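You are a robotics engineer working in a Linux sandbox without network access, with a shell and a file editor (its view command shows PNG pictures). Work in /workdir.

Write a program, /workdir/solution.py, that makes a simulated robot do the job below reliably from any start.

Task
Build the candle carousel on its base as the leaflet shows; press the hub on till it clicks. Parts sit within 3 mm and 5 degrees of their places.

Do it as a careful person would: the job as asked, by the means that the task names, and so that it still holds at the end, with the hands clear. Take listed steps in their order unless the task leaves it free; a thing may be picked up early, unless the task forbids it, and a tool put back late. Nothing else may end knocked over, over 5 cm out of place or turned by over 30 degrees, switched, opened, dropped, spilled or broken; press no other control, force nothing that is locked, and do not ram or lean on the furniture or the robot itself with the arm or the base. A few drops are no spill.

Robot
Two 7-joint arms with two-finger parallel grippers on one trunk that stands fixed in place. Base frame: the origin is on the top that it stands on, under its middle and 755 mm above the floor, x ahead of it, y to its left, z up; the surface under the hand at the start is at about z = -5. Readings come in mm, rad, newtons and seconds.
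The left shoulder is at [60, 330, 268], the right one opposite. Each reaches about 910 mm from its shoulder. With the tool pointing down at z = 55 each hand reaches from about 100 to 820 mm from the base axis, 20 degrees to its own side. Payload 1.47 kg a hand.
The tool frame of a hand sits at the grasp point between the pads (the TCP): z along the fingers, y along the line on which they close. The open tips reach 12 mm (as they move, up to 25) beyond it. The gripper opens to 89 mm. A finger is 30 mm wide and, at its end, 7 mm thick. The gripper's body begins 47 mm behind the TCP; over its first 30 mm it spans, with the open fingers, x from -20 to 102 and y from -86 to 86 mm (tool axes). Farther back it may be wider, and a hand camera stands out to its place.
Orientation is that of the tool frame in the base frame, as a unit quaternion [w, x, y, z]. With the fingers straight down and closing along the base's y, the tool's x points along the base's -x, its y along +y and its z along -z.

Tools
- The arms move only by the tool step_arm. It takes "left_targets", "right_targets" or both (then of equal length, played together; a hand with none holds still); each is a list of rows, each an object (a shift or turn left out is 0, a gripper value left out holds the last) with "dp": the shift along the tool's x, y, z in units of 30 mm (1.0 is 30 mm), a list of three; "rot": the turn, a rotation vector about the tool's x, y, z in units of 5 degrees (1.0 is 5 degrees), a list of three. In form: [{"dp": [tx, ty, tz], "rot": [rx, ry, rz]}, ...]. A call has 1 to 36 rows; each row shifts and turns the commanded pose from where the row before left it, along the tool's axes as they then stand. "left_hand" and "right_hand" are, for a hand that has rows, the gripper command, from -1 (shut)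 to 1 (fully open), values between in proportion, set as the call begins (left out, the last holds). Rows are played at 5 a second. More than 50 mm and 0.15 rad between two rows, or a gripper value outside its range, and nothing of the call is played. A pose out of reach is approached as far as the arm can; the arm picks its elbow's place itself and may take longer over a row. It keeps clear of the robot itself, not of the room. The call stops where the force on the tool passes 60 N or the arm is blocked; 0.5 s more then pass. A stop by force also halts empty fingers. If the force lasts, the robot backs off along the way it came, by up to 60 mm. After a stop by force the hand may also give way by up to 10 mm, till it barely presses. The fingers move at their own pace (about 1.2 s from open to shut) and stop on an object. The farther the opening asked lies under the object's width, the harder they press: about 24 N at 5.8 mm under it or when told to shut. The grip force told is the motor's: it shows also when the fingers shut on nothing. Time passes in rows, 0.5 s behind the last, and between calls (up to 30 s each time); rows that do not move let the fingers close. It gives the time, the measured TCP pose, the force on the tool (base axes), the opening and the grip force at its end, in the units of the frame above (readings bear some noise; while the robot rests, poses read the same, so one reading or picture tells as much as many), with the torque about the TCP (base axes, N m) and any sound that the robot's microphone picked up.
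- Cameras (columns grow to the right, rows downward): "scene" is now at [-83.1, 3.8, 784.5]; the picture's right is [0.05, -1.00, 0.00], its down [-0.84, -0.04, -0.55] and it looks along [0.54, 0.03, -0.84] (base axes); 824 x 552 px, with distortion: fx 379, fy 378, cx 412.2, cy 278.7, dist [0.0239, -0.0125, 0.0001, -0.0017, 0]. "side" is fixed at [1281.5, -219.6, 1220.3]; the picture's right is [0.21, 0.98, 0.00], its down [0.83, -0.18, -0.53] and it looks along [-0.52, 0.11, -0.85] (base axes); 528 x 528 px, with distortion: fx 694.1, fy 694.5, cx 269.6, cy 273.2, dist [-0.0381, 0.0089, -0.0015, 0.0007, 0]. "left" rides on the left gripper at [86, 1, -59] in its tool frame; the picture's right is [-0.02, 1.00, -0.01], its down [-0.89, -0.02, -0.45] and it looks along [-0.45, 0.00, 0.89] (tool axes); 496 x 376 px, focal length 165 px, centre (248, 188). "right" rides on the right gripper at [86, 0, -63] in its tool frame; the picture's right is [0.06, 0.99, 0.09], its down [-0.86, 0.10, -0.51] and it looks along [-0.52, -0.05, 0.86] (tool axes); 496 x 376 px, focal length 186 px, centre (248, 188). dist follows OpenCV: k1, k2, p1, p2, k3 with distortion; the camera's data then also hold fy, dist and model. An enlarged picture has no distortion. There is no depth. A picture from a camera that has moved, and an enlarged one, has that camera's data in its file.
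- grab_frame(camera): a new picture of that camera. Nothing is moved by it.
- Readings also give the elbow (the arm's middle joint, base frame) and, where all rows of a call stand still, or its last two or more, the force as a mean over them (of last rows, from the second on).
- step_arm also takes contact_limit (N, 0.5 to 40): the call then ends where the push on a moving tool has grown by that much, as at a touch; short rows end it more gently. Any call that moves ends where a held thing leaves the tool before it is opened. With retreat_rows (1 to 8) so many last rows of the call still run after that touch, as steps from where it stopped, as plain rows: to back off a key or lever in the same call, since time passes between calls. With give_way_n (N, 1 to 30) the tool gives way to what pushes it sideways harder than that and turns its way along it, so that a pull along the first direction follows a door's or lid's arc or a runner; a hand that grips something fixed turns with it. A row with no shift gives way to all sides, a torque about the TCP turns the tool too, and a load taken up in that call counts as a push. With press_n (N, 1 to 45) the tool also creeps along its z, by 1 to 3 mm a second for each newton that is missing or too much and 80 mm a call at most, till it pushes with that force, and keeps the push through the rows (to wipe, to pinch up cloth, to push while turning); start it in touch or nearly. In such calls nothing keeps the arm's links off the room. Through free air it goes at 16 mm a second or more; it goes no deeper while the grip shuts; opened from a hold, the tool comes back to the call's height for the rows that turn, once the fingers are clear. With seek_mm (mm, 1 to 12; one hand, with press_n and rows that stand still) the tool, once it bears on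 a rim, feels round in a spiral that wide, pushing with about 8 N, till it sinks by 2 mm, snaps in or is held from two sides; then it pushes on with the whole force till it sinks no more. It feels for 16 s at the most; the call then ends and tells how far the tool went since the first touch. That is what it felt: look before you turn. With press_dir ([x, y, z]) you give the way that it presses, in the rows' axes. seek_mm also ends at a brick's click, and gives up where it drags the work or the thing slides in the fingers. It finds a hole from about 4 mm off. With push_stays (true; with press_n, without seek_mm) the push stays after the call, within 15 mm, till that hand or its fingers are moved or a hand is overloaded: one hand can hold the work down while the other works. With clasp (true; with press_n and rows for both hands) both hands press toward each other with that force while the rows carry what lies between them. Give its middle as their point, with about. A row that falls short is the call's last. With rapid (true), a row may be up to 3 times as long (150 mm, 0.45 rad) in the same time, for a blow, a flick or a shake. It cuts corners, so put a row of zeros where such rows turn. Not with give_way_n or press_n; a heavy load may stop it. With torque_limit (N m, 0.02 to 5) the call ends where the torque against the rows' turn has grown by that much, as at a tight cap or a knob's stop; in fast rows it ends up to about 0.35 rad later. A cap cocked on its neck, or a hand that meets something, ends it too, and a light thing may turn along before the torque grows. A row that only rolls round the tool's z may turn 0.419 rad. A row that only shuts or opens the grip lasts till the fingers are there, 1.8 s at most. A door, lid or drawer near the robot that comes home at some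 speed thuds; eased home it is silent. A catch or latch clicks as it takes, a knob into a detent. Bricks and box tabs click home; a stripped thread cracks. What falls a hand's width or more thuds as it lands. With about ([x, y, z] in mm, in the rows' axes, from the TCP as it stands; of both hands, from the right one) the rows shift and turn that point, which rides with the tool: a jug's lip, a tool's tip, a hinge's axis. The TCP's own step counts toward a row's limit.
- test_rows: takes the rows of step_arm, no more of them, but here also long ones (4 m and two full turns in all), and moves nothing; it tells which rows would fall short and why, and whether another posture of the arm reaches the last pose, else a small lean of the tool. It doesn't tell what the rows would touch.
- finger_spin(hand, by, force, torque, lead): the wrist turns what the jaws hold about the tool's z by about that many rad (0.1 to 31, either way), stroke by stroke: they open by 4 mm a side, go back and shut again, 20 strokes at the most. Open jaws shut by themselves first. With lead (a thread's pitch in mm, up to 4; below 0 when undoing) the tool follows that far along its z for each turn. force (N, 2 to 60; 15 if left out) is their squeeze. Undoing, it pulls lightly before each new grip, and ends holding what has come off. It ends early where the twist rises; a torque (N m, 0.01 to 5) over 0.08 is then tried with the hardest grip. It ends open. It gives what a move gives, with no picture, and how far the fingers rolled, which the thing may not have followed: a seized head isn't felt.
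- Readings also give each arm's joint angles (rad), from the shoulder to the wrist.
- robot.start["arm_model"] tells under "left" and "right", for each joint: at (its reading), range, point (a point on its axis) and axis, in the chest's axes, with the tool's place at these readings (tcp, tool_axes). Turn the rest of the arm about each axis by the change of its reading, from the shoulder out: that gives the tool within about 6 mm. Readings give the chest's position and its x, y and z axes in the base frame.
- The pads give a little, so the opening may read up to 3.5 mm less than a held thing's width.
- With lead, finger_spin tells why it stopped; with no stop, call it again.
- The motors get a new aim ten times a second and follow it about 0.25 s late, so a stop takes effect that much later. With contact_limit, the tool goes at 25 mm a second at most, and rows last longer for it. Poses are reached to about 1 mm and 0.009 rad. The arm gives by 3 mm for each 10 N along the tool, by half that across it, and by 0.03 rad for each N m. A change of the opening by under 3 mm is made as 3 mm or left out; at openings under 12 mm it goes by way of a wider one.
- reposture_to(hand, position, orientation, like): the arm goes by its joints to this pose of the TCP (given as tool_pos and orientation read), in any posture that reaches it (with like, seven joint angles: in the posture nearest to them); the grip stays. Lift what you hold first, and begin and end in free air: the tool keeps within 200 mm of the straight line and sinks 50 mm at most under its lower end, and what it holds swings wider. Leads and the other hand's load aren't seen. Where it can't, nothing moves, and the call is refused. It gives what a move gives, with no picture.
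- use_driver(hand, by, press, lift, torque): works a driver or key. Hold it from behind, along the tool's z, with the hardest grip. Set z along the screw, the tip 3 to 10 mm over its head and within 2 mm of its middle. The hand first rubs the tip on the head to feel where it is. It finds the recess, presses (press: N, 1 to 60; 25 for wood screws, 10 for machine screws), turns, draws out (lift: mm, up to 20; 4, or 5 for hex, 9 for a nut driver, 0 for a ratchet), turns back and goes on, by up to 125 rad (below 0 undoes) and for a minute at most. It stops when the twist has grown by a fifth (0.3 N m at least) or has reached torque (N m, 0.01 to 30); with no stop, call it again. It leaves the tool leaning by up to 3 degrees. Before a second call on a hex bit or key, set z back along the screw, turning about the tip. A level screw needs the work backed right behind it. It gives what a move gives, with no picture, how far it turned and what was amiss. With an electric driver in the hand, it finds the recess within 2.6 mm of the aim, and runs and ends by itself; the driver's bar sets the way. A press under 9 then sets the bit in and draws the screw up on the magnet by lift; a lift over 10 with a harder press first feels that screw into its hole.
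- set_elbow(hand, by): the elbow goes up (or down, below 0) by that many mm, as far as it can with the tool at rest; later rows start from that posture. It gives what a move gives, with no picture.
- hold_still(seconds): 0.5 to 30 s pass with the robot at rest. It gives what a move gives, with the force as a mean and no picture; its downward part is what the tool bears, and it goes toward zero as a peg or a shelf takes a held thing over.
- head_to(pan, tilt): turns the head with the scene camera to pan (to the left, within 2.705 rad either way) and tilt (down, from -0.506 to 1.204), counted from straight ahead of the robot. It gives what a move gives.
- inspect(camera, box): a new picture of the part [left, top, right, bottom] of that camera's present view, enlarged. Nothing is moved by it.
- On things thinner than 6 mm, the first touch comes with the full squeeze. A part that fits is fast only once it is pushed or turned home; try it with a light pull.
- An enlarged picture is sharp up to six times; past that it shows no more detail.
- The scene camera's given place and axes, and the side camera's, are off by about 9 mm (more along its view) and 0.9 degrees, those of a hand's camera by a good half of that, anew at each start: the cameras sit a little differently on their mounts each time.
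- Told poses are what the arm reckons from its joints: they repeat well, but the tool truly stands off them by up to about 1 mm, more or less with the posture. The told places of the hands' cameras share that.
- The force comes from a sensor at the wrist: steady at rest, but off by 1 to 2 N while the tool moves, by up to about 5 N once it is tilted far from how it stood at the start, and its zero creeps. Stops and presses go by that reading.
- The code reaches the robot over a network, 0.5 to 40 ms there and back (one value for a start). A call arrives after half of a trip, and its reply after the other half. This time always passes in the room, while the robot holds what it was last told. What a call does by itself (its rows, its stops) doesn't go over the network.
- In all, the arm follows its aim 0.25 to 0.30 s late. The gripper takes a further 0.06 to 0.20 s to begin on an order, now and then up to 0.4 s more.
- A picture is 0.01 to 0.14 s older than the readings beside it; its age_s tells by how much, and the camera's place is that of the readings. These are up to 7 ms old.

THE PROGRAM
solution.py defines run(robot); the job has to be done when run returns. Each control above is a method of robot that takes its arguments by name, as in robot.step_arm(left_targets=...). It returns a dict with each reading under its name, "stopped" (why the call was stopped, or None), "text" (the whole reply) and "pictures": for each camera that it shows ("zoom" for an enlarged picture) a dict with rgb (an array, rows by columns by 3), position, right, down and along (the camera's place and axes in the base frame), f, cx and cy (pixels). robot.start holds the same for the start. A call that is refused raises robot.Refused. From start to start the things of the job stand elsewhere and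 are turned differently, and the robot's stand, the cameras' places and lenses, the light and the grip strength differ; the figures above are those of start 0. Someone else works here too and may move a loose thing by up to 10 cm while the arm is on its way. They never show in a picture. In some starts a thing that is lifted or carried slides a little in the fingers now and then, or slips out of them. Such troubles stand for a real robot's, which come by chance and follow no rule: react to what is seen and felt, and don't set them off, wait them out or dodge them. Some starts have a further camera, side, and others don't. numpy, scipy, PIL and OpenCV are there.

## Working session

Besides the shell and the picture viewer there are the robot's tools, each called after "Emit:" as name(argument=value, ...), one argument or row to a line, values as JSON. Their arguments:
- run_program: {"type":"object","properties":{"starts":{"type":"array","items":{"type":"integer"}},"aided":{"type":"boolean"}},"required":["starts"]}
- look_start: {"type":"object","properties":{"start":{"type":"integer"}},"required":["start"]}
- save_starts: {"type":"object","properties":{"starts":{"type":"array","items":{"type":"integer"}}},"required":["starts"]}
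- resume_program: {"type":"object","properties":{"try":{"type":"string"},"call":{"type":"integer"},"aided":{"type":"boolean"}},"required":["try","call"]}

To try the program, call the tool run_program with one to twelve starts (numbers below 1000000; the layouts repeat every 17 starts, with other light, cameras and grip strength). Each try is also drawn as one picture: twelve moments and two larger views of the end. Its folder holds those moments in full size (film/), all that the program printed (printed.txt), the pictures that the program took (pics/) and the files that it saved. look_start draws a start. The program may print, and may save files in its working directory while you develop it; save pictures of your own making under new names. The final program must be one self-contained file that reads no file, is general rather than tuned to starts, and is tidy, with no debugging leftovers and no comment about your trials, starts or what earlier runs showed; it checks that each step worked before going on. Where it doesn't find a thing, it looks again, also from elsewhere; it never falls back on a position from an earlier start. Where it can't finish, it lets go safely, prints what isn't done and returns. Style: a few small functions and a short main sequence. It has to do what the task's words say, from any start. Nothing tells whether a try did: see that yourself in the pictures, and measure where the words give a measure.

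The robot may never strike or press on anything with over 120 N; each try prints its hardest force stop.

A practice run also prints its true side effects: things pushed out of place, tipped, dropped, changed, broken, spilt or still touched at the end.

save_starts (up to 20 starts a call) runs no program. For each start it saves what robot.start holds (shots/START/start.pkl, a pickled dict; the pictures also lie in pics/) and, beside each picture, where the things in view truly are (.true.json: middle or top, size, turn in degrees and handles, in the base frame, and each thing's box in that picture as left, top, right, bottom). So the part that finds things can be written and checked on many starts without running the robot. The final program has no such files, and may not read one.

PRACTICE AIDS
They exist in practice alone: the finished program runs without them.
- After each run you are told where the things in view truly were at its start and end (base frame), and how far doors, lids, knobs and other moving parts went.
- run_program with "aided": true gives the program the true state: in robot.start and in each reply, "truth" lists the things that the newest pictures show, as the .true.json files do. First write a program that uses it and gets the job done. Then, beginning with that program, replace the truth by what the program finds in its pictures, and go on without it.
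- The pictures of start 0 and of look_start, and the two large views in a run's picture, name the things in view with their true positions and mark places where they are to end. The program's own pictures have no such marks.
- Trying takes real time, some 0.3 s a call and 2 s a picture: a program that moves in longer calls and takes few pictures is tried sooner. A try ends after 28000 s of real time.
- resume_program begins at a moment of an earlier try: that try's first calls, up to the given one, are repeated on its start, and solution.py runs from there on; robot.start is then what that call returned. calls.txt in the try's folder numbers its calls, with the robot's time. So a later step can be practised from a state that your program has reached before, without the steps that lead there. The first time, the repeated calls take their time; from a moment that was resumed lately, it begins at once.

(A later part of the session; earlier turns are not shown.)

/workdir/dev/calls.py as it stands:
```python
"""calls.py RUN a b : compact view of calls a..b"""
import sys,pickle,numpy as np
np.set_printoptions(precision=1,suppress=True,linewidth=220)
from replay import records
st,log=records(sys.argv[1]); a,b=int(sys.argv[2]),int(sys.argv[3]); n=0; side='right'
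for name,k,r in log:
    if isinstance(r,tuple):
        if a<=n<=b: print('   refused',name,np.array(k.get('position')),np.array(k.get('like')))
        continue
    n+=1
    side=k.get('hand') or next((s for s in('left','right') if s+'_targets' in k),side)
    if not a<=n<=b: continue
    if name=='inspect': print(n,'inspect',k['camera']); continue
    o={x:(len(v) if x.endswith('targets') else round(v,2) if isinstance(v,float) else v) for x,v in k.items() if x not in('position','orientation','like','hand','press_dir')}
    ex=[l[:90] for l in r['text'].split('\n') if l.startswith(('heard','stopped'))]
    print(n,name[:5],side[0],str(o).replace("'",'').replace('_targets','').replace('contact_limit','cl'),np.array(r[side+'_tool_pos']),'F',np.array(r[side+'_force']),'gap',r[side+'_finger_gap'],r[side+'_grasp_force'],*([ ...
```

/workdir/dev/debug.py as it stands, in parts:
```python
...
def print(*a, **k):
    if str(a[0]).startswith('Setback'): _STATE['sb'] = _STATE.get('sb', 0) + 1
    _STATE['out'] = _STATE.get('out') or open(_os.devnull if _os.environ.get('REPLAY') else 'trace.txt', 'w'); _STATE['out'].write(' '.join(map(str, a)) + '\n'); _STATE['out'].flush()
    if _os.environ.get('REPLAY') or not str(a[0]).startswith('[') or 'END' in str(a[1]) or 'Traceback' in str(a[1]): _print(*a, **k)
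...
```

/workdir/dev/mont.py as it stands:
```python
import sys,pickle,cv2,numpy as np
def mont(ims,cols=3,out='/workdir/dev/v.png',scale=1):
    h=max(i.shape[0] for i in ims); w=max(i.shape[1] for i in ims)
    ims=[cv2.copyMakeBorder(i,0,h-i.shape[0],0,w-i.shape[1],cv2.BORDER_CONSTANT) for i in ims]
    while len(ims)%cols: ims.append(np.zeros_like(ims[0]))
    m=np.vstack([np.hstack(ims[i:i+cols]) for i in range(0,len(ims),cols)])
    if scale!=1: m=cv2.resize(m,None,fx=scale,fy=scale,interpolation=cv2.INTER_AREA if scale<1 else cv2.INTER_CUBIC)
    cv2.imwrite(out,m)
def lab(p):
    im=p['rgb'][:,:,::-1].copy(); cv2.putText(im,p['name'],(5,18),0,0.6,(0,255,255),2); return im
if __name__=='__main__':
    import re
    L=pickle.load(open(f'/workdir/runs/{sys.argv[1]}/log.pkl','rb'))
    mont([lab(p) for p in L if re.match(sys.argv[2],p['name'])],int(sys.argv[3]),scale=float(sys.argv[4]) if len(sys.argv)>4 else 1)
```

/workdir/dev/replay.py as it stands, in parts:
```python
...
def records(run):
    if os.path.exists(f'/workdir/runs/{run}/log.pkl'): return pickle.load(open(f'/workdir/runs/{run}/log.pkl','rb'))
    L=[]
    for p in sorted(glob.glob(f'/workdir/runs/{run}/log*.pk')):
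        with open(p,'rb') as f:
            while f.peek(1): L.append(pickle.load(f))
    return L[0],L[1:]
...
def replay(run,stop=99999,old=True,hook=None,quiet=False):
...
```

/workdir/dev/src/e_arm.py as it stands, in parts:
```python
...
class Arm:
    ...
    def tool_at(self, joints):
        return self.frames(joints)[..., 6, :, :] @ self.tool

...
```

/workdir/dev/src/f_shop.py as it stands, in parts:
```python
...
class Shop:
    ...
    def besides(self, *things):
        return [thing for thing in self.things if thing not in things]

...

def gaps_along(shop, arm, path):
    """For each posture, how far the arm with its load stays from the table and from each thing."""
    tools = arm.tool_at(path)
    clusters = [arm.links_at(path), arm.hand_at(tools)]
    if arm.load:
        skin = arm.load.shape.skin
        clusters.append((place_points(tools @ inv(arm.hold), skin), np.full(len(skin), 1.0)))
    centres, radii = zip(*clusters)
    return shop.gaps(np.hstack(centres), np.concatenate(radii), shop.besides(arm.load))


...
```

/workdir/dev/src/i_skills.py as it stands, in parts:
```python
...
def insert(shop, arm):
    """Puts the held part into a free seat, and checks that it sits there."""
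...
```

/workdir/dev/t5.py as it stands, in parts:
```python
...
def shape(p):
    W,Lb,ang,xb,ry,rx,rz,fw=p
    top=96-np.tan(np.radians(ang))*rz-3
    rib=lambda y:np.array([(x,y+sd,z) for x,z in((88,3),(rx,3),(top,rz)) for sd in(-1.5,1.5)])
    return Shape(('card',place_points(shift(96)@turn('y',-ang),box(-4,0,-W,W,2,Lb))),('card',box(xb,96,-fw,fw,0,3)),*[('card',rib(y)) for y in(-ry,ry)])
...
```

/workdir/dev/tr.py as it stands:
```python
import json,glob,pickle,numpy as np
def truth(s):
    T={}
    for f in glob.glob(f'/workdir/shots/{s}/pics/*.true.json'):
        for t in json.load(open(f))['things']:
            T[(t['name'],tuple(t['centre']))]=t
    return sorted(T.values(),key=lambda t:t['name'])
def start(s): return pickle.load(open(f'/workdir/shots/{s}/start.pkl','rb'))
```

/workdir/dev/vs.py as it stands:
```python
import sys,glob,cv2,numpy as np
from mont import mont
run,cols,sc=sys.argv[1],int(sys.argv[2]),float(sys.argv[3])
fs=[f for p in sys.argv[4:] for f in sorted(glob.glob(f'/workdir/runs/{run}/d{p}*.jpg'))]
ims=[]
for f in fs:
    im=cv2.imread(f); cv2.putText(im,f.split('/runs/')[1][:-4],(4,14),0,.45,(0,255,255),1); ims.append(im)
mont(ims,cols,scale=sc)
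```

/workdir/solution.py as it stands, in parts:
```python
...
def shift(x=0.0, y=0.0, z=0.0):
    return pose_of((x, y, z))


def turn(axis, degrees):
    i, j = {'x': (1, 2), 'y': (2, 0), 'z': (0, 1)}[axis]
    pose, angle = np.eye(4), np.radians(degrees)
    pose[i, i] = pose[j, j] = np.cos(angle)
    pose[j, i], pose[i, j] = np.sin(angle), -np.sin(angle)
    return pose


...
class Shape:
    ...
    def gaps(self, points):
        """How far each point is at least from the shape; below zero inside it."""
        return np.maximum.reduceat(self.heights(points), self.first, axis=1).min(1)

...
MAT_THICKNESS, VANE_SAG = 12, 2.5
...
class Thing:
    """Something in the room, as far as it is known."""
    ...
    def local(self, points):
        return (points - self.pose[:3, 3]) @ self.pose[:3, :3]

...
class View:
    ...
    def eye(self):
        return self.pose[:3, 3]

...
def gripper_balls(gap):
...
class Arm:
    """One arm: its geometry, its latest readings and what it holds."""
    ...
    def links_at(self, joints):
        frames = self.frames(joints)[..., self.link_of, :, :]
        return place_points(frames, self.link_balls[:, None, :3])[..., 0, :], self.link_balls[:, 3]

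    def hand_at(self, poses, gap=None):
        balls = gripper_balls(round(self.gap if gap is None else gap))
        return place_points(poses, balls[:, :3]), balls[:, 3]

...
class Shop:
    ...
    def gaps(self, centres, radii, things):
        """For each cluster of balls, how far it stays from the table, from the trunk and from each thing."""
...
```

View /workdir/dev/v.png

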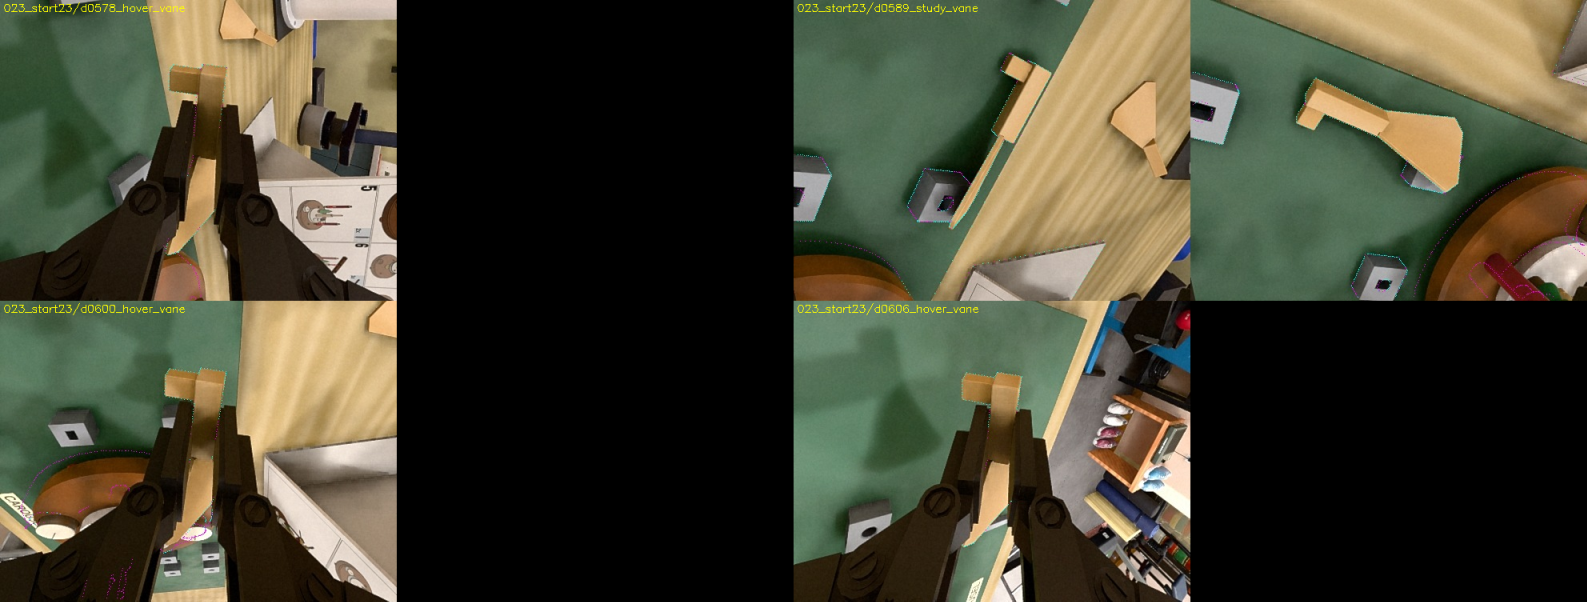

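```bash
cd /workdir/dev && python calls.py 023_start23 548 561 q | cut -c1-190; python vs.py 023_start23 2 1 0553_confirm_vane 0561_study_vane 0574_hover_vane; cat r5.py
```

```text
548 step_ r {right: 1, right_hand: -0.53} [ 518.6 -181.3  200.8] F [0.3 0.  0. ] gap 20.9 0.0 q [0.01, -0.0, 0.21, 2.17, 0.33, 0.89, -1.31]
549 step_ r {right: 4} [ 518.2 -185.6  213.3] F [ 0.3  0.2 -0.2] gap 20.9 0.0 q [0.0, -0.02, 0.2, 2.15, 0.32, 0.93, -1.31]
550 step_ r {right: 3, cl: 15} [ 515.8 -199.3  264.1] F [ 0.3  0.3 -0.1] gap 20.9 0.1 q [-0.01, -0.09, 0.18, 2.07, 0.31, 1.08, -1.31]
551 hold_ r {seconds: 0.5} [ 515.8 -199.   263.8] F [0.2 0.1 0. ] gap 20.9 0.1 q [-0.01, -0.09, 0.18, 2.07, 0.31, 1.08, -1.31]
552 inspect right
553 inspect scene
554 repos r {} [ 710.5 -195.4  215.9] F [0.1 0.2 0.3] gap 20.9 0.1 q [0.09, 0.53, 0.03, 1.43, 0.36, 1.01, -0.7]
555 repos r {} [ 710.6 -196.1  166.7] F [ 0.1  0.2 -0.1] gap 20.9 0.1 q [0.09, 0.58, 0.04, 1.5, 0.38, 0.9, -0.74]
556 step_ r {right: 1, right_hand: 1.0} [ 710.4 -195.3  167. ] F [ 0.3  0.2 -0.1] gap 88.3 0.1 q [0.09, 0.57, 0.04, 1.5, 0.38, 0.89, -0.73]
557 hold_ r {seconds: 0.5} [ 710.4 -195.3  167. ] F [ 0.4  0.2 -0.1] gap 88.3 0.0 q [0.09, 0.57, 0.04, 1.5, 0.38, 0.89, -0.73]
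558 inspect right
559 repos r {} [ 674.6 -263.7  133.7] F [0.2 0.2 0. ] gap 88.3 0.0 q [0.02, 0.42, 0.0, 1.9, 0.78, 0.6, 0.45]
560 hold_ r {seconds: 0.5} [ 674.8 -263.4  133.9] F [0.3 0.2 0.1] gap 88.3 0.0 q [0.02, 0.42, 0.0, 1.9, 0.78, 0.6, 0.45]
561 inspect right
from replay import *
def hook(G):
    f=G['agreement']
    def ag(thing,views,others=(),reach=.8):
        r=f(thing,views,others,reach)
        if G['_N'][0]==137:
            v=views[0]; m=G['Match'](thing,v,reach,others); print(r,m.share,m.sure().mean())
            p=G['place_points'](thing.pose,thing.shape.skin)
            print([(o.kind,o.middle.round(),o.hides(v.eye,p).mean()) for o in others if o.hides(v.eye,p).any()],[b.hides(v.eye,p).mean() for b in v.blockers])
            cv2.imwrite('/workdir/dev/v.png',G['_draw'](v,[thing],[]))
        return r
    G['agreement']=ag
G=replay('023_start20',137,True,hook,True)
```

View /workdir/dev/v.png

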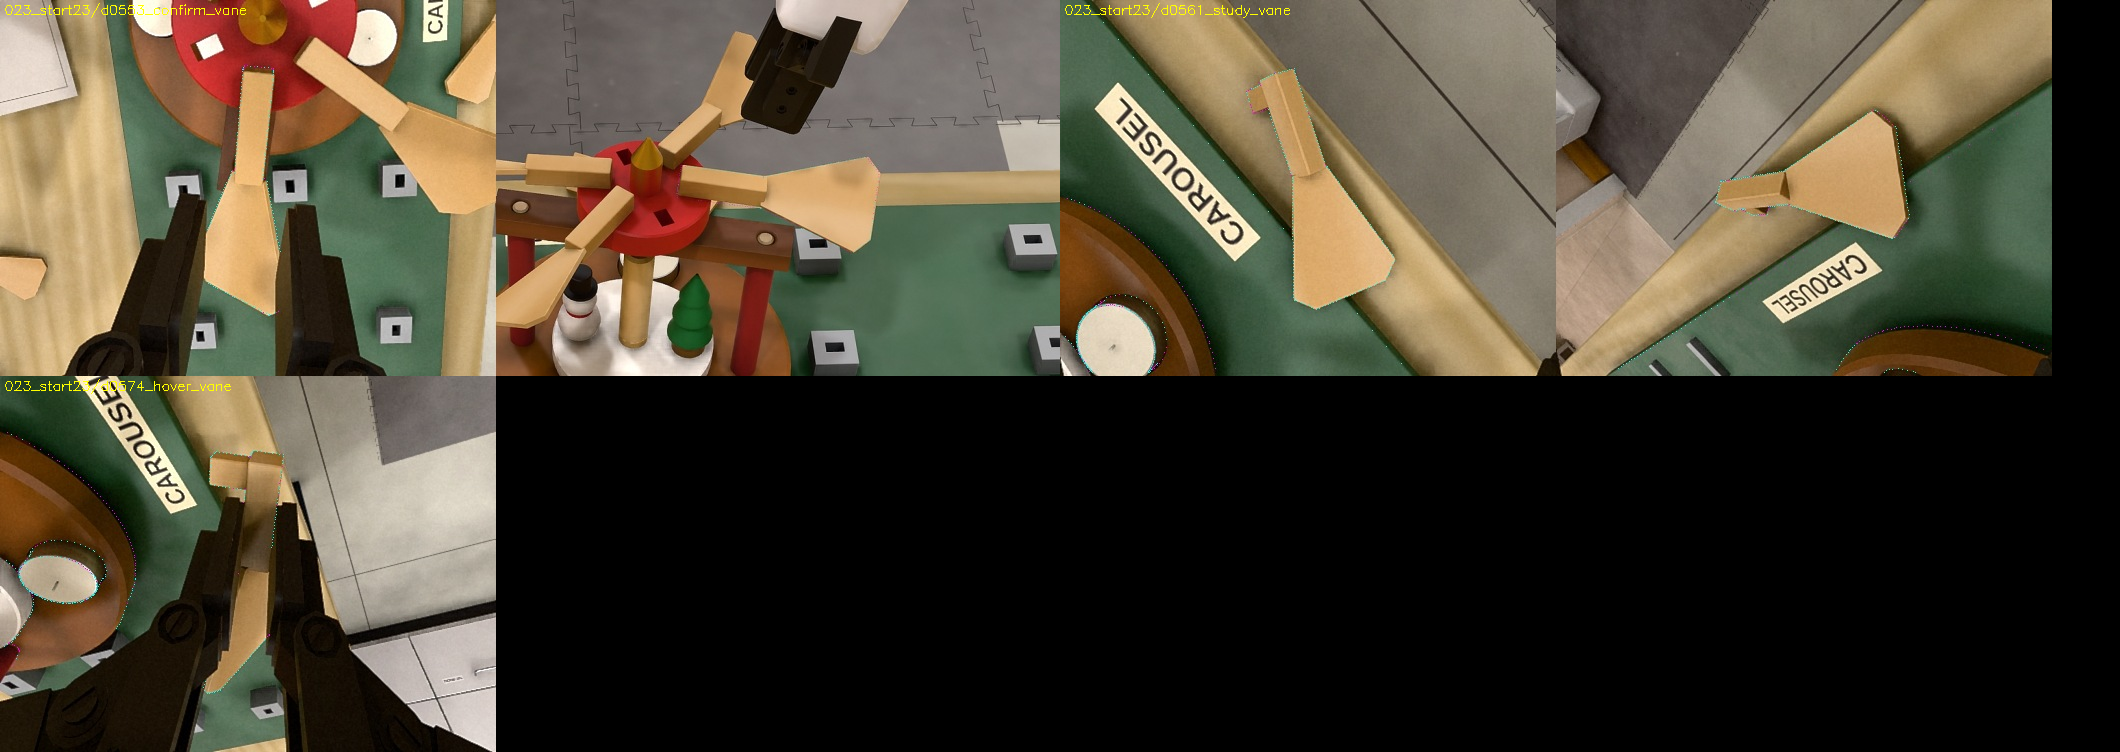

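```bash
cd /workdir/dev && cat > gapsof.py <<'EOF'
"""gapsof.py RUN a b : modelled gaps along each reposture"""
from replay import *
run,a,b=sys.argv[1],int(sys.argv[2]),int(sys.argv[3])
def hook(G):
    f=G['Arm'].reposture
    def rp(arm,pose,joints):
        n=G['_N'][0]+1; shop=G.get('SHOP')
        if a<=n<=b:
            path=np.linspace(arm.joints,joints,40); g=G['gaps_along'](shop,arm,path)
            names=['table','trunk']+[t.kind+('*' if t in shop.built else '') for t in shop.besides(arm.load)]
            o=g.min(0).argsort()[:4]
            print(n,[(names[i],round(float(g[:,i].min()),1),round(int(g[:,i].argmin())/39,2)) for i in o], 'mid',arm.tool_at(path[[10,20,30]])[:,:3,3].round().tolist())
        return f(arm,pose,joints)
    G['Arm'].reposture=rp
G=replay(run,b,True,hook,True)
EOF
time python gapsof.py 023_start23 574 592; python - <<'EOF'
import sys; sys.path.insert(0,'/workdir/dev')
from replay import *
st,log=records('023_start23'); n=0
for name,k,r in log:
    if isinstance(r,tuple): continue
    n+=1
    if n in (573,575,576,582,583,585,587): print(n,name,r['t'],r['text'][:200].replace('\n',' | '))
EOF
```

```text
575 [('trunk', 40.0, 0.0), ('mat', 40.0, 0.0), ('base', 40.0, 0.0), ('easel', 40.0, 0.0)] mid [[734.0, -185.0, 129.0], [748.0, -228.0, 165.0], [758.0, -271.0, 201.0]]
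576 [('vane*', 14.1, 1.0), ('vane*', 14.4, 1.0), ('post*', 37.6, 0.77), ('trunk', 40.0, 0.0)] mid [[689.0, -313.0, 160.0], [605.0, -317.0, 115.0], [521.0, -321.0, 97.0]]
583 [('vane*', 7.4, 0.18), ('vane*', 38.3, 0.67), ('trunk', 40.0, 0.0), ('mat', 40.0, 0.0)] mid [[514.0, -317.0, 104.0], [523.0, -319.0, 120.0], [532.0, -321.0, 137.0]]
587 [('trunk', 40.0, 0.0), ('mat', 40.0, 0.0), ('base', 40.0, 0.0), ('easel', 40.0, 0.0)] mid [[514.0, -341.0, 164.0], [487.0, -356.0, 172.0], [458.0, -368.0, 176.0]]
591 [('trunk', 40.0, 0.0), ('mat', 40.0, 0.0), ('base', 40.0, 0.0), ('easel', 40.0, 0.0)] mid [[430.0, -367.0, 155.0], [430.0, -357.0, 136.0], [429.0, -346.0, 120.0]]
STOP end
573 hold_still 826.3 t: 826.3 | left_tool_pos: [443.4, 335.4, 888.4] | left_orientation: [0.121, 0.792, -0.044, 0.596] | left_force: [0.0, -1.1, -0.5] | left_mean force: [0.03, -1.18, -0.58] | left_moment: [0.03, -0.05, 0.16] | left_
575 reposture_to 829.0 t: 829.0 | left_tool_pos: [443.2, 335.4, 888.5] | left_orientation: [0.121, 0.792, -0.044, 0.596] | left_force: [-0.4, -1.0, -0.7] | left_moment: [0.01, -0.09, 0.17] | left_finger_gap: 25.6 | left_grasp_force: 0.
576 reposture_to 833.3 t: 833.3 | left_tool_pos: [443.3, 335.3, 888.4] | left_orientation: [0.121, 0.792, -0.044, 0.596] | left_force: [-0.4, -1.0, -0.9] | left_moment: [0.01, -0.11, 0.18] | left_finger_gap: 25.6 | left_grasp_force: 0.
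582 step_arm 842.5 t: 842.5 | left_tool_pos: [443.2, 335.3, 888.4] | left_orientation: [0.121, 0.792, -0.044, 0.596] | left_force: [-0.3, -1.2, -0.7] | left_moment: [0.02, -0.07, 0.19] | left_finger_gap: 25.6 | left_grasp_force: 0.
583 reposture_to 844.3 t: 844.3 | left_tool_pos: [443.2, 335.3, 888.4] | left_orientation: [0.122, 0.792, -0.045, 0.596] | left_force: [-0.4, -1.0, -0.9] | left_moment: [0.01, -0.11, 0.18] | left_finger_gap: 25.6 | left_grasp_force: 0.
585 hold_still 847.0 t: 847.0 | left_tool_pos: [443.2, 335.3, 888.4] | left_orientation: [0.121, 0.792, -0.044, 0.596] | left_force: [-0.3, -1.1, -0.8] | left_mean force: [-0.33, -1.14, -0.88] | left_moment: [0.02, -0.1, 0.19] | left
587 reposture_to 849.1 t: 849.1 | left_tool_pos: [443.3, 335.2, 888.4] | left_orientation: [0.121, 0.792, -0.044, 0.596] | left_force: [-0.3, -1.4, -1.0] | left_moment: [0.02, -0.12, 0.22] | left_finger_gap: 25.6 | left_grasp_force: 0.
real	2m46.671s
user	4m19.243s
sys	0m1.766s
```

```bash
cd /workdir/dev && python - <<'EOF'
import cv2
im=cv2.imread('../runs/023_start23/d0578_hover_vane.jpg')
cv2.imwrite('v.png',cv2.resize(im[200:376,150:350],None,fx=4,fy=4,interpolation=cv2.INTER_CUBIC))
EOF
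```

```text
(no output)
```

View /workdir/dev/v.png

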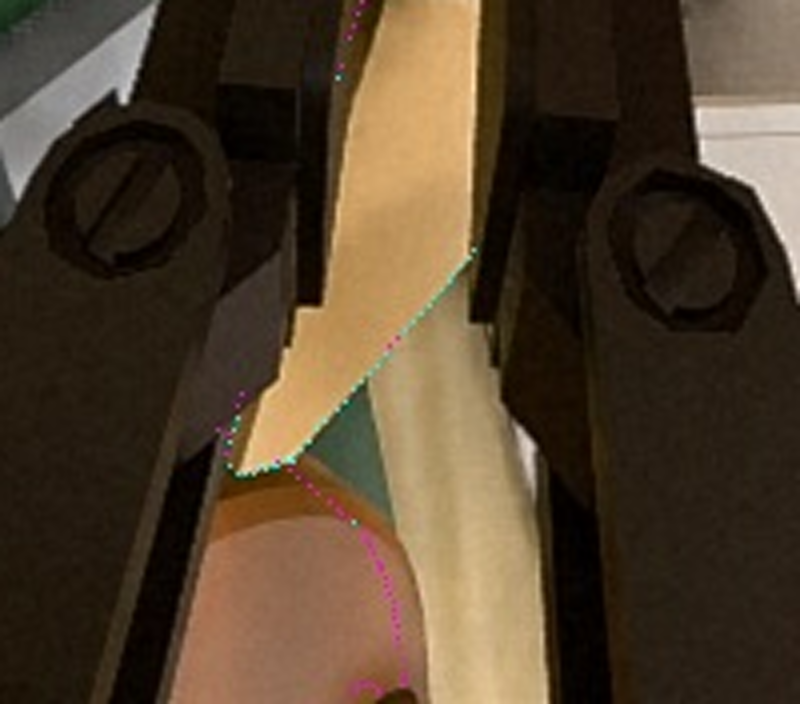

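```bash
cd /workdir/dev && cat lib.py | head -20; python - <<'EOF'
import sys; sys.path.insert(0,'/workdir/dev')
from lib import *
from replay import records
st,log=records('023_start23'); L=[x for x in log if not isinstance(x[2],tuple)]
class R: start=st
arm=Arm(R,'right')
k5,k6=L[574][1],L[575][1]
path=np.linspace(k5['like'],k6['like'],11)[[3,5,6,7,8,9,10]]
ks=[k5]
for q in path:
    p=arm.tool_at(q); x,y,z,w=Rotation.from_matrix(p[:3,:3]).as_quat().tolist()
    ks.append(dict(hand='right',position=p[:3,3].tolist(),orientation=[w,x,y,z],like=q.tolist()))
ks[-1]=k6
print(L[552][1])
open('/workdir/solution.py','w').write(f'''
import cv2,numpy as np
def run(robot):
    ims=[]
    for k in {ks!r}:
        r=robot.reposture_to(**k); print(r['t'],r['right_tool_pos'],r['right_force'],r['stopped'])
        robot.hold_still(seconds=.5)
        b={L[552][1]['box']!r}; cx,cy=(b[0]+b[2])//2,(b[1]+b[3])//2
        ims.append(cv2.resize(robot.inspect(camera='scene',box=[cx-105,cy-70,cx+105,cy+70])['pictures']['zoom']['rgb'][:,:,::-1],(480,320),interpolation=cv2.INTER_AREA))
    cv2.imwrite('m.png',np.vstack([np.hstack(ims[:4]),np.hstack(ims[4:])]))
''')
EOF
sed -n 572,578p ../runs/023_start23/calls.txt | cut -c1-100
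```

```text
import glob,pickle,sys,time,json
for _f in sorted(glob.glob('/workdir/dev/src/*.py')): exec(compile(open(_f).read(),_f,'exec'))
from mont import mont
np.set_printoptions(precision=2,suppress=True,linewidth=170)
def load(run): return {p['name']:p for p in pickle.load(open(f'/workdir/runs/{run}/log.pkl','rb'))}
NAMES={'carousel base':'base','carousel turntable':'turntable','carousel fir':'fir','carousel snowman':'snowman','tealight':'tealight','carousel post':'post','carousel beam':'beam','carousel vane':'vane','vane hub':'hub'}
import tr
def true_things(T):
    out=[]
    for t in T:
        if t['name'] not in NAMES: continue
        k=NAMES[t['name']]; mid={'base':(0,0,24),'vane':(46.5,0,3.5)}.get(k,(0,0,t['size'][2]/2))
        th=Thing(k,pose_of(t['centre'])@turn('z',t['yaw'])@turn('y',t['tilt'] if k=='vane' and t['tilt']<4 else 0)@shift(*-np.array(mid,float))); th.t=t; th.mid=np.array(mid,float); out.append(th)
    return out
def draw(view,things,sc=1,others=(),txt=True):
    im=cv2.resize(view.rgb[:,:,::-1],None,fx=sc,fy=sc,interpolation=cv2.INTER_CUBIC)
    for t in things:
        if (t.middle-view.eye)@view.pose[:3,2]<5: continue
        m=Match(t,view,1,[*things,*others])
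        if not len(m.points): continue
{'camera': 'scene', 'box': [402, 106, 549, 203]}
572 825.3 s step_arm
573 826.3 s hold_still
574 826.3 s inspect
575 829.0 s reposture_to
576 833.3 s reposture_to
577 834.3 s hold_still
578 834.3 s inspect
```

Emit:
resume_program(
  try="023_start23",
  call=574,
)

```text
start 23: the program ran to its end; ended at 843 s after 24 calls; force stops 0; side effects: car vane0 is still touched; picture: runs/024_start23/film.png
truly, at the start (base frame, mm): carousel base middle [531.0, -133.0, 32.0], turned -106.0 degrees; carousel turntable middle [524.0, 272.0, 76.0], turned 127.0 degrees; carousel fir middle [490.0, 49.0, 44.0], turned -62.0 degrees; carousel snowman middle [583.0, 113.0, 39.0], turned -175.0 degrees; tealight middle [586.0, 59.0, 18.0], turned -167.0 degrees; carousel post middle [449.0, 61.0, 73.0], turned 86.0 degrees; tealight middle [607.0, 154.0, 18.0], turned -140.0 degrees; carousel post middle [454.0, 131.0, 73.0], turned -36.0 degrees; carousel beam middle [662.0, 94.0, 21.0], turned -102.0 degrees; carousel vane middle [704.0, -166.0, 7.0], turned -117.0 degrees; carousel vane middle [530.0, -313.0, 25.0], turned -94.0 degrees; carousel vane middle [236.0, -315.0, 4.0], turned -35.0 degrees; carousel vane middle [631.0, -374.0, 13.0], turned -178.0 degrees; carousel vane middle [519.0, -457.0, 25.0], turned -94.0 degrees; carousel vane middle [430.0, -451.0, 25.0], turned -94.0 degrees; vane hub middle [670.0, 258.0, 33.0], turned 52.0 degrees
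truly, at the end (base frame, mm): carousel base middle [531.0, -133.0, 32.0], turned -106.0 degrees; carousel turntable middle [530.0, -133.0, 108.0], turned 74.0 degrees; carousel fir middle [521.0, -166.0, 77.0], turned -150.0 degrees; carousel snowman middle [539.0, -101.0, 72.0], turned 7.0 degrees; tealight middle [459.0, -113.0, 36.0], turned 6.0 degrees; carousel post middle [550.0, -66.0, 88.0], turned -145.0 degrees; tealight middle [602.0, -154.0, 36.0], turned -50.0 degrees; carousel post middle [512.0, -201.0, 88.0], turned 77.0 degrees; carousel beam middle [530.0, -134.0, 144.0], turned -106.0 degrees; carousel vane middle [434.0, -303.0, 81.0], turned 80.0 degrees; carousel vane middle [478.0, -84.0, 178.0], turned 137.0 degrees; carousel vane middle [236.0, -315.0, 4.0], turned -35.0 degrees; carousel vane middle [547.0, -63.0, 178.0], turned 77.0 degrees; carousel vane middle [583.0, -183.0, 178.0], turned -43.0 degrees; carousel vane middle [514.0, -203.0, 177.0], turned -103.0 degrees; vane hub middle [530.0, -133.0, 185.0], turned 17.0 degrees
827.3 [762.0, -313.2, 234.1] [0.4, -0.6, -0.3] None
829.9 [674.5, -314.5, 151.6] [0.4, -0.2, -0.2] None
832.2 [609.5, -316.9, 117.0] [0.1, 0.0, -0.2] None
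834.3 [575.8, -318.8, 106.3] [0.3, -0.1, -0.2] None
836.3 [543.3, -320.3, 99.3] [0.1, -0.3, 0.0] None
838.3 [510.7, -321.3, 96.7] [-0.1, 0.1, -0.4] None
840.4 [479.6, -322.7, 98.4] [-0.1, -0.2, -0.2] None
842.4 [451.2, -324.0, 103.8] [0.0, -0.1, -0.2] None
```

```bash
cd /workdir/dev && python - <<'EOF'
import sys; sys.path.insert(0,'/workdir/dev')
from replay import records
st,log=records('023_start23'); L=[x for x in log if not isinstance(x[2],tuple)]
k5,k6=L[574][1],L[575][1]
print(L[575][2]['text'][-900:])
open('/workdir/solution.py','w').write(f'''
def run(robot):
    for k in {[k5,k6]!r}:
        r=robot.reposture_to(**k); print(r['t'],r['right_tool_pos'],r['right_force'],r['stopped'])
''')
EOF
```

```text
t: 833.3
left_tool_pos: [443.3, 335.3, 888.4]
left_orientation: [0.121, 0.792, -0.044, 0.596]
left_force: [-0.4, -1.0, -0.9]
left_moment: [0.01, -0.11, 0.18]
left_finger_gap: 25.6
left_grasp_force: 0.1
left_joint angles: [0.696, -0.302, -0.496, 0.904, -0.002, 1.199, -0.002]
left_elbow: [43.0, 377.1, 561.8]
right_tool_pos: [451.3, -323.5, 103.6]
right_orientation: [-0.411, -0.562, 0.674, 0.245]
right_force: [-0.1, 0.0, -0.3]
right_moment: [0.01, 0.0, 0.02]
right_finger_gap: 12.5
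right_grasp_force: 27.9
right_joint angles: [0.089, 0.745, -0.028, 1.48, -0.068, 1.911, 1.822]
right_elbow: [296.0, -310.0, 447.9]
chest position: [-0.0, -0.0, 268.0]
chest axes: [[1.0, 0.0, 0.0], [0.0, 1.0, 0.0], [0.0, 0.0, 1.0]]
head pan, tilt: [-0.098, 1.049]
```

Emit:
resume_program(
  try="023_start23",
  call=574,
)

```text
start 23: the program ran to its end; ended at 832 s after 2 calls; force stops 0; side effects: car vane0 is still touched; picture: runs/025_start23/film.png
truly, at the start (base frame, mm): carousel base middle [531.0, -133.0, 32.0], turned -106.0 degrees; carousel turntable middle [524.0, 272.0, 76.0], turned 127.0 degrees; carousel fir middle [490.0, 49.0, 44.0], turned -62.0 degrees; carousel snowman middle [583.0, 113.0, 39.0], turned -175.0 degrees; tealight middle [586.0, 59.0, 18.0], turned -167.0 degrees; carousel post middle [449.0, 61.0, 73.0], turned 86.0 degrees; tealight middle [607.0, 154.0, 18.0], turned -140.0 degrees; carousel post middle [454.0, 131.0, 73.0], turned -36.0 degrees; carousel beam middle [662.0, 94.0, 21.0], turned -102.0 degrees; carousel vane middle [704.0, -166.0, 7.0], turned -117.0 degrees; carousel vane middle [530.0, -313.0, 25.0], turned -94.0 degrees; carousel vane middle [236.0, -315.0, 4.0], turned -35.0 degrees; carousel vane middle [631.0, -374.0, 13.0], turned -178.0 degrees; carousel vane middle [519.0, -457.0, 25.0], turned -94.0 degrees; carousel vane middle [430.0, -451.0, 25.0], turned -94.0 degrees; vane hub middle [670.0, 258.0, 33.0], turned 52.0 degrees
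truly, at the end (base frame, mm): carousel base middle [523.0, -125.0, 32.0], turned -106.0 degrees; carousel turntable middle [523.0, -125.0, 108.0], turned 75.0 degrees; carousel fir middle [515.0, -159.0, 77.0], turned -150.0 degrees; carousel snowman middle [532.0, -93.0, 72.0], turned 7.0 degrees; tealight middle [452.0, -105.0, 36.0], turned 6.0 degrees; carousel post middle [543.0, -58.0, 88.0], turned -145.0 degrees; tealight middle [595.0, -146.0, 36.0], turned -50.0 degrees; carousel post middle [504.0, -193.0, 88.0], turned 77.0 degrees; carousel beam middle [524.0, -126.0, 144.0], turned -106.0 degrees; carousel vane middle [434.0, -302.0, 81.0], turned 81.0 degrees; carousel vane middle [470.0, -77.0, 178.0], turned 137.0 degrees; carousel vane middle [236.0, -315.0, 4.0], turned -35.0 degrees; carousel vane middle [539.0, -55.0, 178.0], turned 77.0 degrees; carousel vane middle [576.0, -174.0, 178.0], turned -42.0 degrees; carousel vane middle [508.0, -196.0, 177.0], turned -103.0 degrees; vane hub middle [523.0, -125.0, 185.0], turned 17.0 degrees
828.1 [763.4, -309.8, 232.5] [0.5, 0.3, -0.1] None
832.4 [451.6, -323.4, 103.7] [-0.1, 0.0, -0.3] None
```

View /workdir/runs/024_start23/m.png

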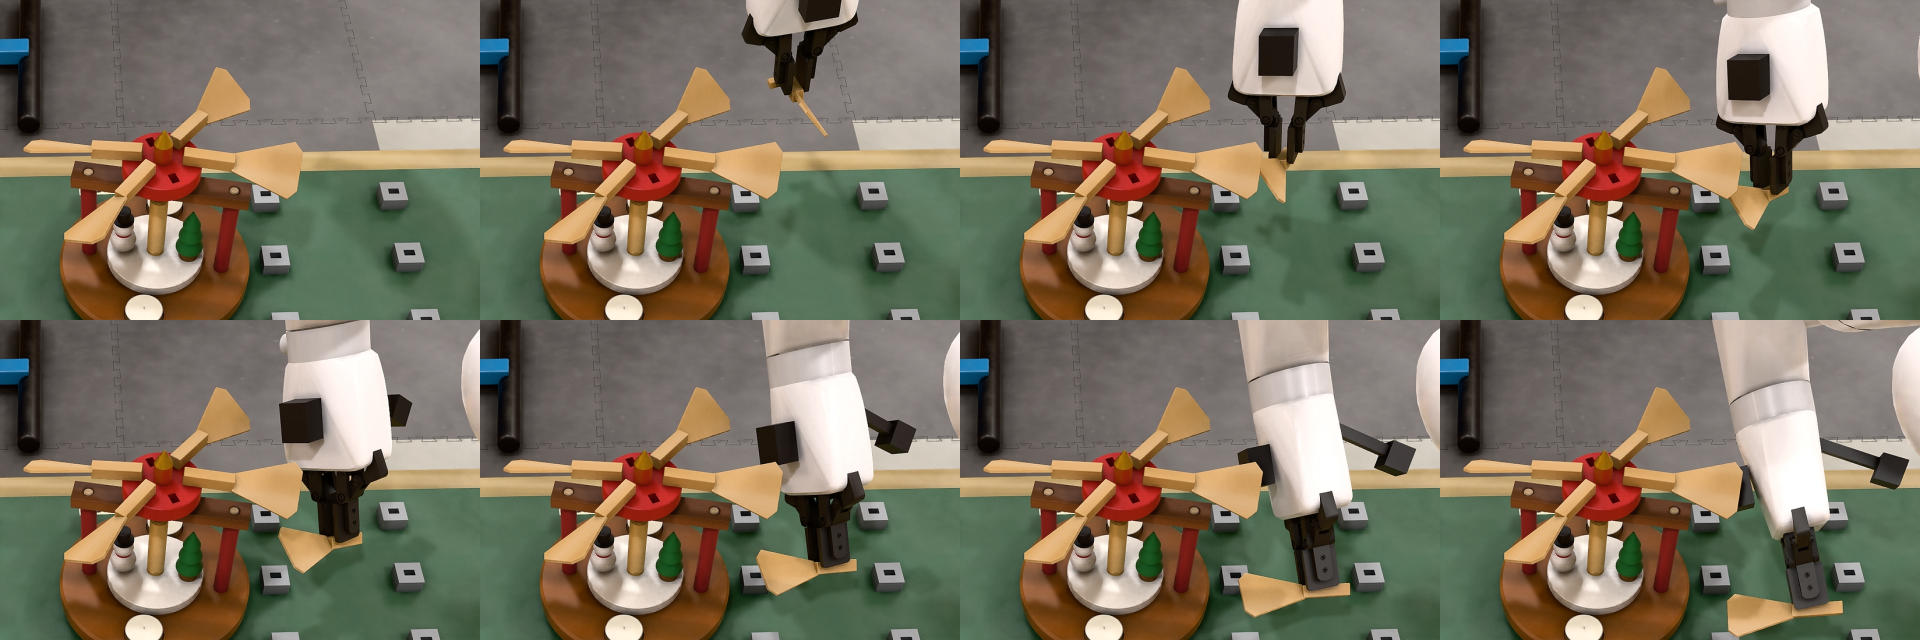

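```bash
cd /workdir/dev && cat > x30.py <<'EOF'
import sys; sys.path.insert(0,'/workdir/dev')
from lib import *
from replay import records
st,log=records('023_start23'); L=[x for x in log if not isinstance(x[2],tuple)]
class R: start=st
arm=Arm(R,'right')
k5,k6=L[574][1],L[575][1]
def K(q):
    p=arm.tool_at(q); x,y,z,w=Rotation.from_matrix(p[:3,:3]).as_quat().tolist()
    return dict(hand='right',position=p[:3,3].tolist(),orientation=[w,x,y,z],like=q.tolist())
a,b=np.array(k5['like']),np.array(k6['like']); e=np.eye(7)[0]
seqs=[]
for d in (.2,.12,.08,.05,.025):
    seqs.append([K(a-d*e),K(b-d*e),K(b-.25*e),K(a-.25*e)])
open('/workdir/solution.py','w').write(f'''
import cv2,numpy as np
def run(robot):
    def pic():
        robot.hold_still(seconds=.5)
        return robot.inspect(camera='scene',box=[402,150,492,210])['pictures']['zoom']['rgb'].mean(2).astype(np.float32)
    robot.reposture_to(**{k5!r}); p0=pic()
    for s in {seqs!r}:
        for k in s: r=robot.reposture_to(**k); print(r['t'],end=' ')
        print(np.round(cv2.phaseCorrelate(p0,pic())[0],1))
''')
EOF
python x30.py
```

```text
(no output)
```

Emit:
resume_program(
  try="023_start23",
  call=574,
)

```text
start 23: the program ran to its end; ended at 885 s after 33 calls; force stops 0; side effects: car vane0 is still touched; picture: runs/026_start23/film.png
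truly, at the start (base frame, mm): carousel base middle [531.0, -133.0, 32.0], turned -106.0 degrees; carousel turntable middle [524.0, 272.0, 76.0], turned 127.0 degrees; carousel fir middle [490.0, 49.0, 44.0], turned -62.0 degrees; carousel snowman middle [583.0, 113.0, 39.0], turned -175.0 degrees; tealight middle [586.0, 59.0, 18.0], turned -167.0 degrees; carousel post middle [449.0, 61.0, 73.0], turned 86.0 degrees; tealight middle [607.0, 154.0, 18.0], turned -140.0 degrees; carousel post middle [454.0, 131.0, 73.0], turned -36.0 degrees; carousel beam middle [662.0, 94.0, 21.0], turned -102.0 degrees; carousel vane middle [704.0, -166.0, 7.0], turned -117.0 degrees; carousel vane middle [530.0, -313.0, 25.0], turned -94.0 degrees; carousel vane middle [236.0, -315.0, 4.0], turned -35.0 degrees; carousel vane middle [631.0, -374.0, 13.0], turned -178.0 degrees; carousel vane middle [519.0, -457.0, 25.0], turned -94.0 degrees; carousel vane middle [430.0, -451.0, 25.0], turned -94.0 degrees; vane hub middle [670.0, 258.0, 33.0], turned 52.0 degrees
truly, at the end (base frame, mm): carousel base middle [531.0, -133.0, 32.0], turned -106.0 degrees; carousel turntable middle [530.0, -133.0, 108.0], turned 74.0 degrees; carousel fir middle [521.0, -166.0, 77.0], turned -150.0 degrees; carousel snowman middle [539.0, -101.0, 72.0], turned 7.0 degrees; tealight middle [459.0, -113.0, 36.0], turned 6.0 degrees; carousel post middle [550.0, -66.0, 88.0], turned -145.0 degrees; tealight middle [602.0, -154.0, 36.0], turned -50.0 degrees; carousel post middle [512.0, -201.0, 88.0], turned 77.0 degrees; carousel beam middle [530.0, -134.0, 144.0], turned -106.0 degrees; carousel vane middle [729.0, -501.0, 205.0], turned -148.0 degrees; carousel vane middle [478.0, -84.0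, 178.0], turned 137.0 degrees; carousel vane middle [236.0, -315.0, 4.0], turned -35.0 degrees; carousel vane middle [547.0, -63.0, 178.0], turned 77.0 degrees; carousel vane middle [583.0, -183.0, 178.0], turned -43.0 degrees; carousel vane middle [514.0, -203.0, 177.0], turned -103.0 degrees; vane hub middle [530.0, -133.0, 185.0], turned 17.0 degrees
830.2 834.5 835.3 839.7 [ 0. -0.]
841.6 845.2 846.0 849.6 [-0. -0.]
851.6 855.2 856.1 859.7 [ 0. -0.]
862.4 866.0 867.7 872.1 [ 0. -0.]
874.3 877.9 879.6 884.0 [ 0. -0.]
```

```bash
cd /workdir/dev && sed -i 's/for d in (.2,.12,.08,.05,.025)/for d in (.02,.015,.01,.005,0,-.005,-.01,-.015)/' x30.py && python x30.py
```

```text
(no output)
```

Emit:
resume_program(
  try="023_start23",
  call=574,
)

```text
start 23: the program ran to its end; ended at 921 s after 51 calls; force stops 0; side effects: car vane0 is still touched; picture: runs/027_start23/film.png
truly, at the start (base frame, mm): carousel base middle [531.0, -133.0, 32.0], turned -106.0 degrees; carousel turntable middle [524.0, 272.0, 76.0], turned 127.0 degrees; carousel fir middle [490.0, 49.0, 44.0], turned -62.0 degrees; carousel snowman middle [583.0, 113.0, 39.0], turned -175.0 degrees; tealight middle [586.0, 59.0, 18.0], turned -167.0 degrees; carousel post middle [449.0, 61.0, 73.0], turned 86.0 degrees; tealight middle [607.0, 154.0, 18.0], turned -140.0 degrees; carousel post middle [454.0, 131.0, 73.0], turned -36.0 degrees; carousel beam middle [662.0, 94.0, 21.0], turned -102.0 degrees; carousel vane middle [704.0, -166.0, 7.0], turned -117.0 degrees; carousel vane middle [530.0, -313.0, 25.0], turned -94.0 degrees; carousel vane middle [236.0, -315.0, 4.0], turned -35.0 degrees; carousel vane middle [631.0, -374.0, 13.0], turned -178.0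 degrees; carousel vane middle [519.0, -457.0, 25.0], turned -94.0 degrees; carousel vane middle [430.0, -451.0, 25.0], turned -94.0 degrees; vane hub middle [670.0, 258.0, 33.0], turned 52.0 degrees
truly, at the end (base frame, mm): carousel base middle [521.0, -123.0, 32.0], turned -108.0 degrees; carousel turntable middle [521.0, -123.0, 108.0], turned 76.0 degrees; carousel fir middle [513.0, -156.0, 77.0], turned -150.0 degrees; carousel snowman middle [529.0, -90.0, 72.0], turned 8.0 degrees; tealight middle [451.0, -100.0, 36.0], turned 4.0 degrees; carousel post middle [543.0, -57.0, 88.0], turned -147.0 degrees; tealight middle [592.0, -146.0, 36.0], turned -52.0 degrees; carousel post middle [500.0, -189.0, 88.0], turned 75.0 degrees; carousel beam middle [521.0, -123.0, 144.0], turned -108.0 degrees; carousel vane middle [729.0, -500.0, 205.0], turned -148.0 degrees; carousel vane middle [467.0, -75.0, 178.0], turned 138.0 degrees; carousel vane middle [236.0, -315.0, 4.0], turned -35.0 degrees; carousel vane middle [535.0, -52.0, 178.0], turned 78.0 degrees; carousel vane middle [574.0, -170.0, 178.0], turned -42.0 degrees; carousel vane middle [506.0, -193.0, 177.0], turned -102.0 degrees; vane hub middle [521.0, -123.0, 185.0], turned 18.0 degrees
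830.6 834.2 836.0 840.3 [ 0. -0.]
843.1 847.5 848.5 852.2 [-0. -0.]
854.2 857.8 858.8 862.4 [-6.4  4.6]
865.2 869.6 870.6 874.2 [ 0.1 -0. ]
876.2 879.8 880.8 884.4 [-17.9  15.2]
886.4 890.0 891.0 894.6 [-24.3  20.3]
897.4 901.8 903.6 907.9 [-30.1  26.5]
910.8 915.1 916.1 919.7 [-37.4  34.2]
```

```bash
cd /workdir/dev && cat > x31.py <<'EOF'
exec(open('/workdir/dev/x30.py').read().split('seqs=[]')[0])
base=shift(530.6,-133.3,8)@turn('z',74)
vanes=[Thing('vane',base@shift(z=32.5+120.5)@turn('z',an-74)@shift(25,0,16)@turn('y',VANE_SAG)) for an in (-43,-103)]
def gap(q):
    out=[]
    for v in vanes:
        c,r=arm.links_at(q); g=v.shape.gaps(v.local(c))-r; c2,r2=arm.hand_at(arm.tool_at(q),12); g2=v.shape.gaps(v.local(c2))-r2
        out+=[f'L{arm.link_of[g.argmin()]}#{g.argmin()}:{g.min():.0f} H{gripper_balls(12)[g2.argmin()].round()}:{g2.min():.0f}']
    return out
seqs=[]
for t in (.5,.6,.7,.8,.9,1.):
    q=a+(b-a)*t; print(t,gap(q),gap(q+.02*e))
    if t>.65: seqs.append([K(q-.02*e)]+[K(q+d*e) for d in np.arange(0,.081,.005)])
open('/workdir/solution.py','w').write(f'''
import cv2,numpy as np
def run(robot):
    def pic():
        robot.hold_still(seconds=.5)
        return robot.inspect(camera='scene',box=[402,135,462,175])['pictures']['zoom']['rgb'].mean(2).astype(np.float32)
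    robot.reposture_to(**{k5!r}); robot.reposture_to(**{K(a+(b-a)*.5-.05*e)!r})
    for s in {seqs!r}:
        robot.reposture_to(**s[0]); p0=pic()
        for i,k in enumerate(s[1:]):
            r=robot.reposture_to(**k); d=np.round(cv2.phaseCorrelate(p0,pic())[0],1)
            if abs(d).max()>1.5: break
        print(i*.005,d,r['right_force'],r['right_joint angles'],np.round(k['like'],2)); robot.reposture_to(**s[0])
''')
EOF
python x31.py
```

```text
0.5 ['L5#46:98 H[ -7. -40. -60.  15.]:36', 'L5#46:140 H[-45.   6. -95.  18.]:64'] ['L5#46:91 H[ -7. -40. -60.  15.]:27', 'L5#46:137 H[-45.   6. -95.  18.]:61']
0.6 ['L5#46:77 H[  3. -27. -82.  30.]:33', 'L5#46:118 H[-45.   6. -95.  18.]:46'] ['L5#46:71 H[  3. -27. -82.  30.]:22', 'L5#46:115 H[-45.   6. -95.  18.]:43']
0.7 ['L5#46:62 H[-45.  -6. -95.  18.]:25', 'L5#46:96 H[-45.   6. -95.  18.]:30'] ['L5#46:52 H[-45.  -6. -95.  18.]:19', 'L5#46:93 H[-45.   6. -95.  18.]:26']
0.8 ['L5#46:51 H[ -45.   -6. -112.   18.]:23', 'L5#46:75 H[-45.   6. -95.  18.]:16'] ['L5#46:42 H[ -45.   -6. -112.   18.]:16', 'L5#46:73 H[-45.   6. -95.  18.]:14']
0.9 ['L5#46:42 H[ -42.    0. -168.   17.]:26', 'L5#46:62 H[-45.   6. -95.  18.]:17'] ['L5#46:32 H[   0.  -10. -148.   41.]:21', 'L5#46:59 H[ -45.    6. -112.   18.]:15']
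1.0 ['L5#46:33 H[ -42.    0. -168.   17.]:15', 'L5#46:48 H[   2.   18. -112.   35.]:13'] ['L5#46:24 H[ -42.    0. -168.   17.]:10', 'L5#46:45 H[   2.   18. -112.   35.]:5']
```

Emit:
resume_program(
  try="023_start23",
  call=574,
)

```text
start 23: the program ran to its end; ended at 964 s after 222 calls; force stops 0; side effects: car vane0 is still touched; picture: runs/028_start23/film.png
truly, at the start (base frame, mm): carousel base middle [531.0, -133.0, 32.0], turned -106.0 degrees; carousel turntable middle [524.0, 272.0, 76.0], turned 127.0 degrees; carousel fir middle [490.0, 49.0, 44.0], turned -62.0 degrees; carousel snowman middle [583.0, 113.0, 39.0], turned -175.0 degrees; tealight middle [586.0, 59.0, 18.0], turned -167.0 degrees; carousel post middle [449.0, 61.0, 73.0], turned 86.0 degrees; tealight middle [607.0, 154.0, 18.0], turned -140.0 degrees; carousel post middle [454.0, 131.0, 73.0], turned -36.0 degrees; carousel beam middle [662.0, 94.0, 21.0], turned -102.0 degrees; carousel vane middle [704.0, -166.0, 7.0], turned -117.0 degrees; carousel vane middle [530.0, -313.0, 25.0], turned -94.0 degrees; carousel vane middle [236.0, -315.0, 4.0], turned -35.0 degrees; carousel vane middle [631.0, -374.0, 13.0], turned -178.0 degrees; carousel vane middle [519.0, -457.0, 25.0], turned -94.0 degrees; carousel vane middle [430.0, -451.0, 25.0], turned -94.0 degrees; vane hub middle [670.0, 258.0, 33.0], turned 52.0 degrees
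truly, at the end (base frame, mm): carousel base middle [531.0, -133.0, 32.0], turned -106.0 degrees; carousel turntable middle [530.0, -134.0, 108.0], turned 69.0 degrees; carousel fir middle [518.0, -166.0, 77.0], turned -155.0 degrees; carousel snowman middle [542.0, -102.0, 72.0], turned 2.0 degrees; tealight middle [459.0, -113.0, 36.0], turned 6.0 degrees; carousel post middle [550.0, -66.0, 88.0], turned -145.0 degrees; tealight middle [602.0, -154.0, 36.0], turned -50.0 degrees; carousel post middle [511.0, -201.0, 88.0], turned 77.0 degrees; carousel beam middle [530.0, -133.0, 144.0], turned -106.0 degrees; carousel vane middle [434.0, -310.0, 81.0], turned 80.0 degrees; carousel vane middle [482.0, -80.0, 178.0], turned 132.0 degrees; carousel vane middle [236.0, -315.0, 4.0], turned -35.0 degrees; carousel vane middle [553.0, -65.0, 178.0], turned 72.0 degrees; carousel vane middle [578.0, -187.0, 178.0], turned -48.0 degrees; carousel vane middle [507.0, -202.0, 178.0], turned -108.0 degrees; vane hub middle [530.0, -134.0, 185.0], turned 12.0 degrees
0.08 [-0.1  0.1] [0.2, -0.7, -0.3] [0.126, 0.698, 0.019, 1.426, -0.087, 1.625, 1.061] [ 0.13  0.7   0.01  1.42 -0.08  1.63  1.06]
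0.08 [-0.  0.] [-0.1, -0.2, -0.2] [0.131, 0.717, 0.019, 1.44, -0.091, 1.724, 1.321] [ 0.14  0.71  0.01  1.44 -0.08  1.72  1.32]
0.08 [-0.2  0.4] [0.1, -0.4, -0.4] [0.136, 0.731, 0.012, 1.461, -0.084, 1.819, 1.583] [ 0.14  0.73  0.    1.46 -0.08  1.82  1.58]
0.08 [ 0.  -0.1] [0.1, 0.1, -0.3] [0.141, 0.738, 0.009, 1.487, -0.08, 1.904, 1.84] [ 0.15  0.74  0.    1.49 -0.08  1.91  1.83]
```

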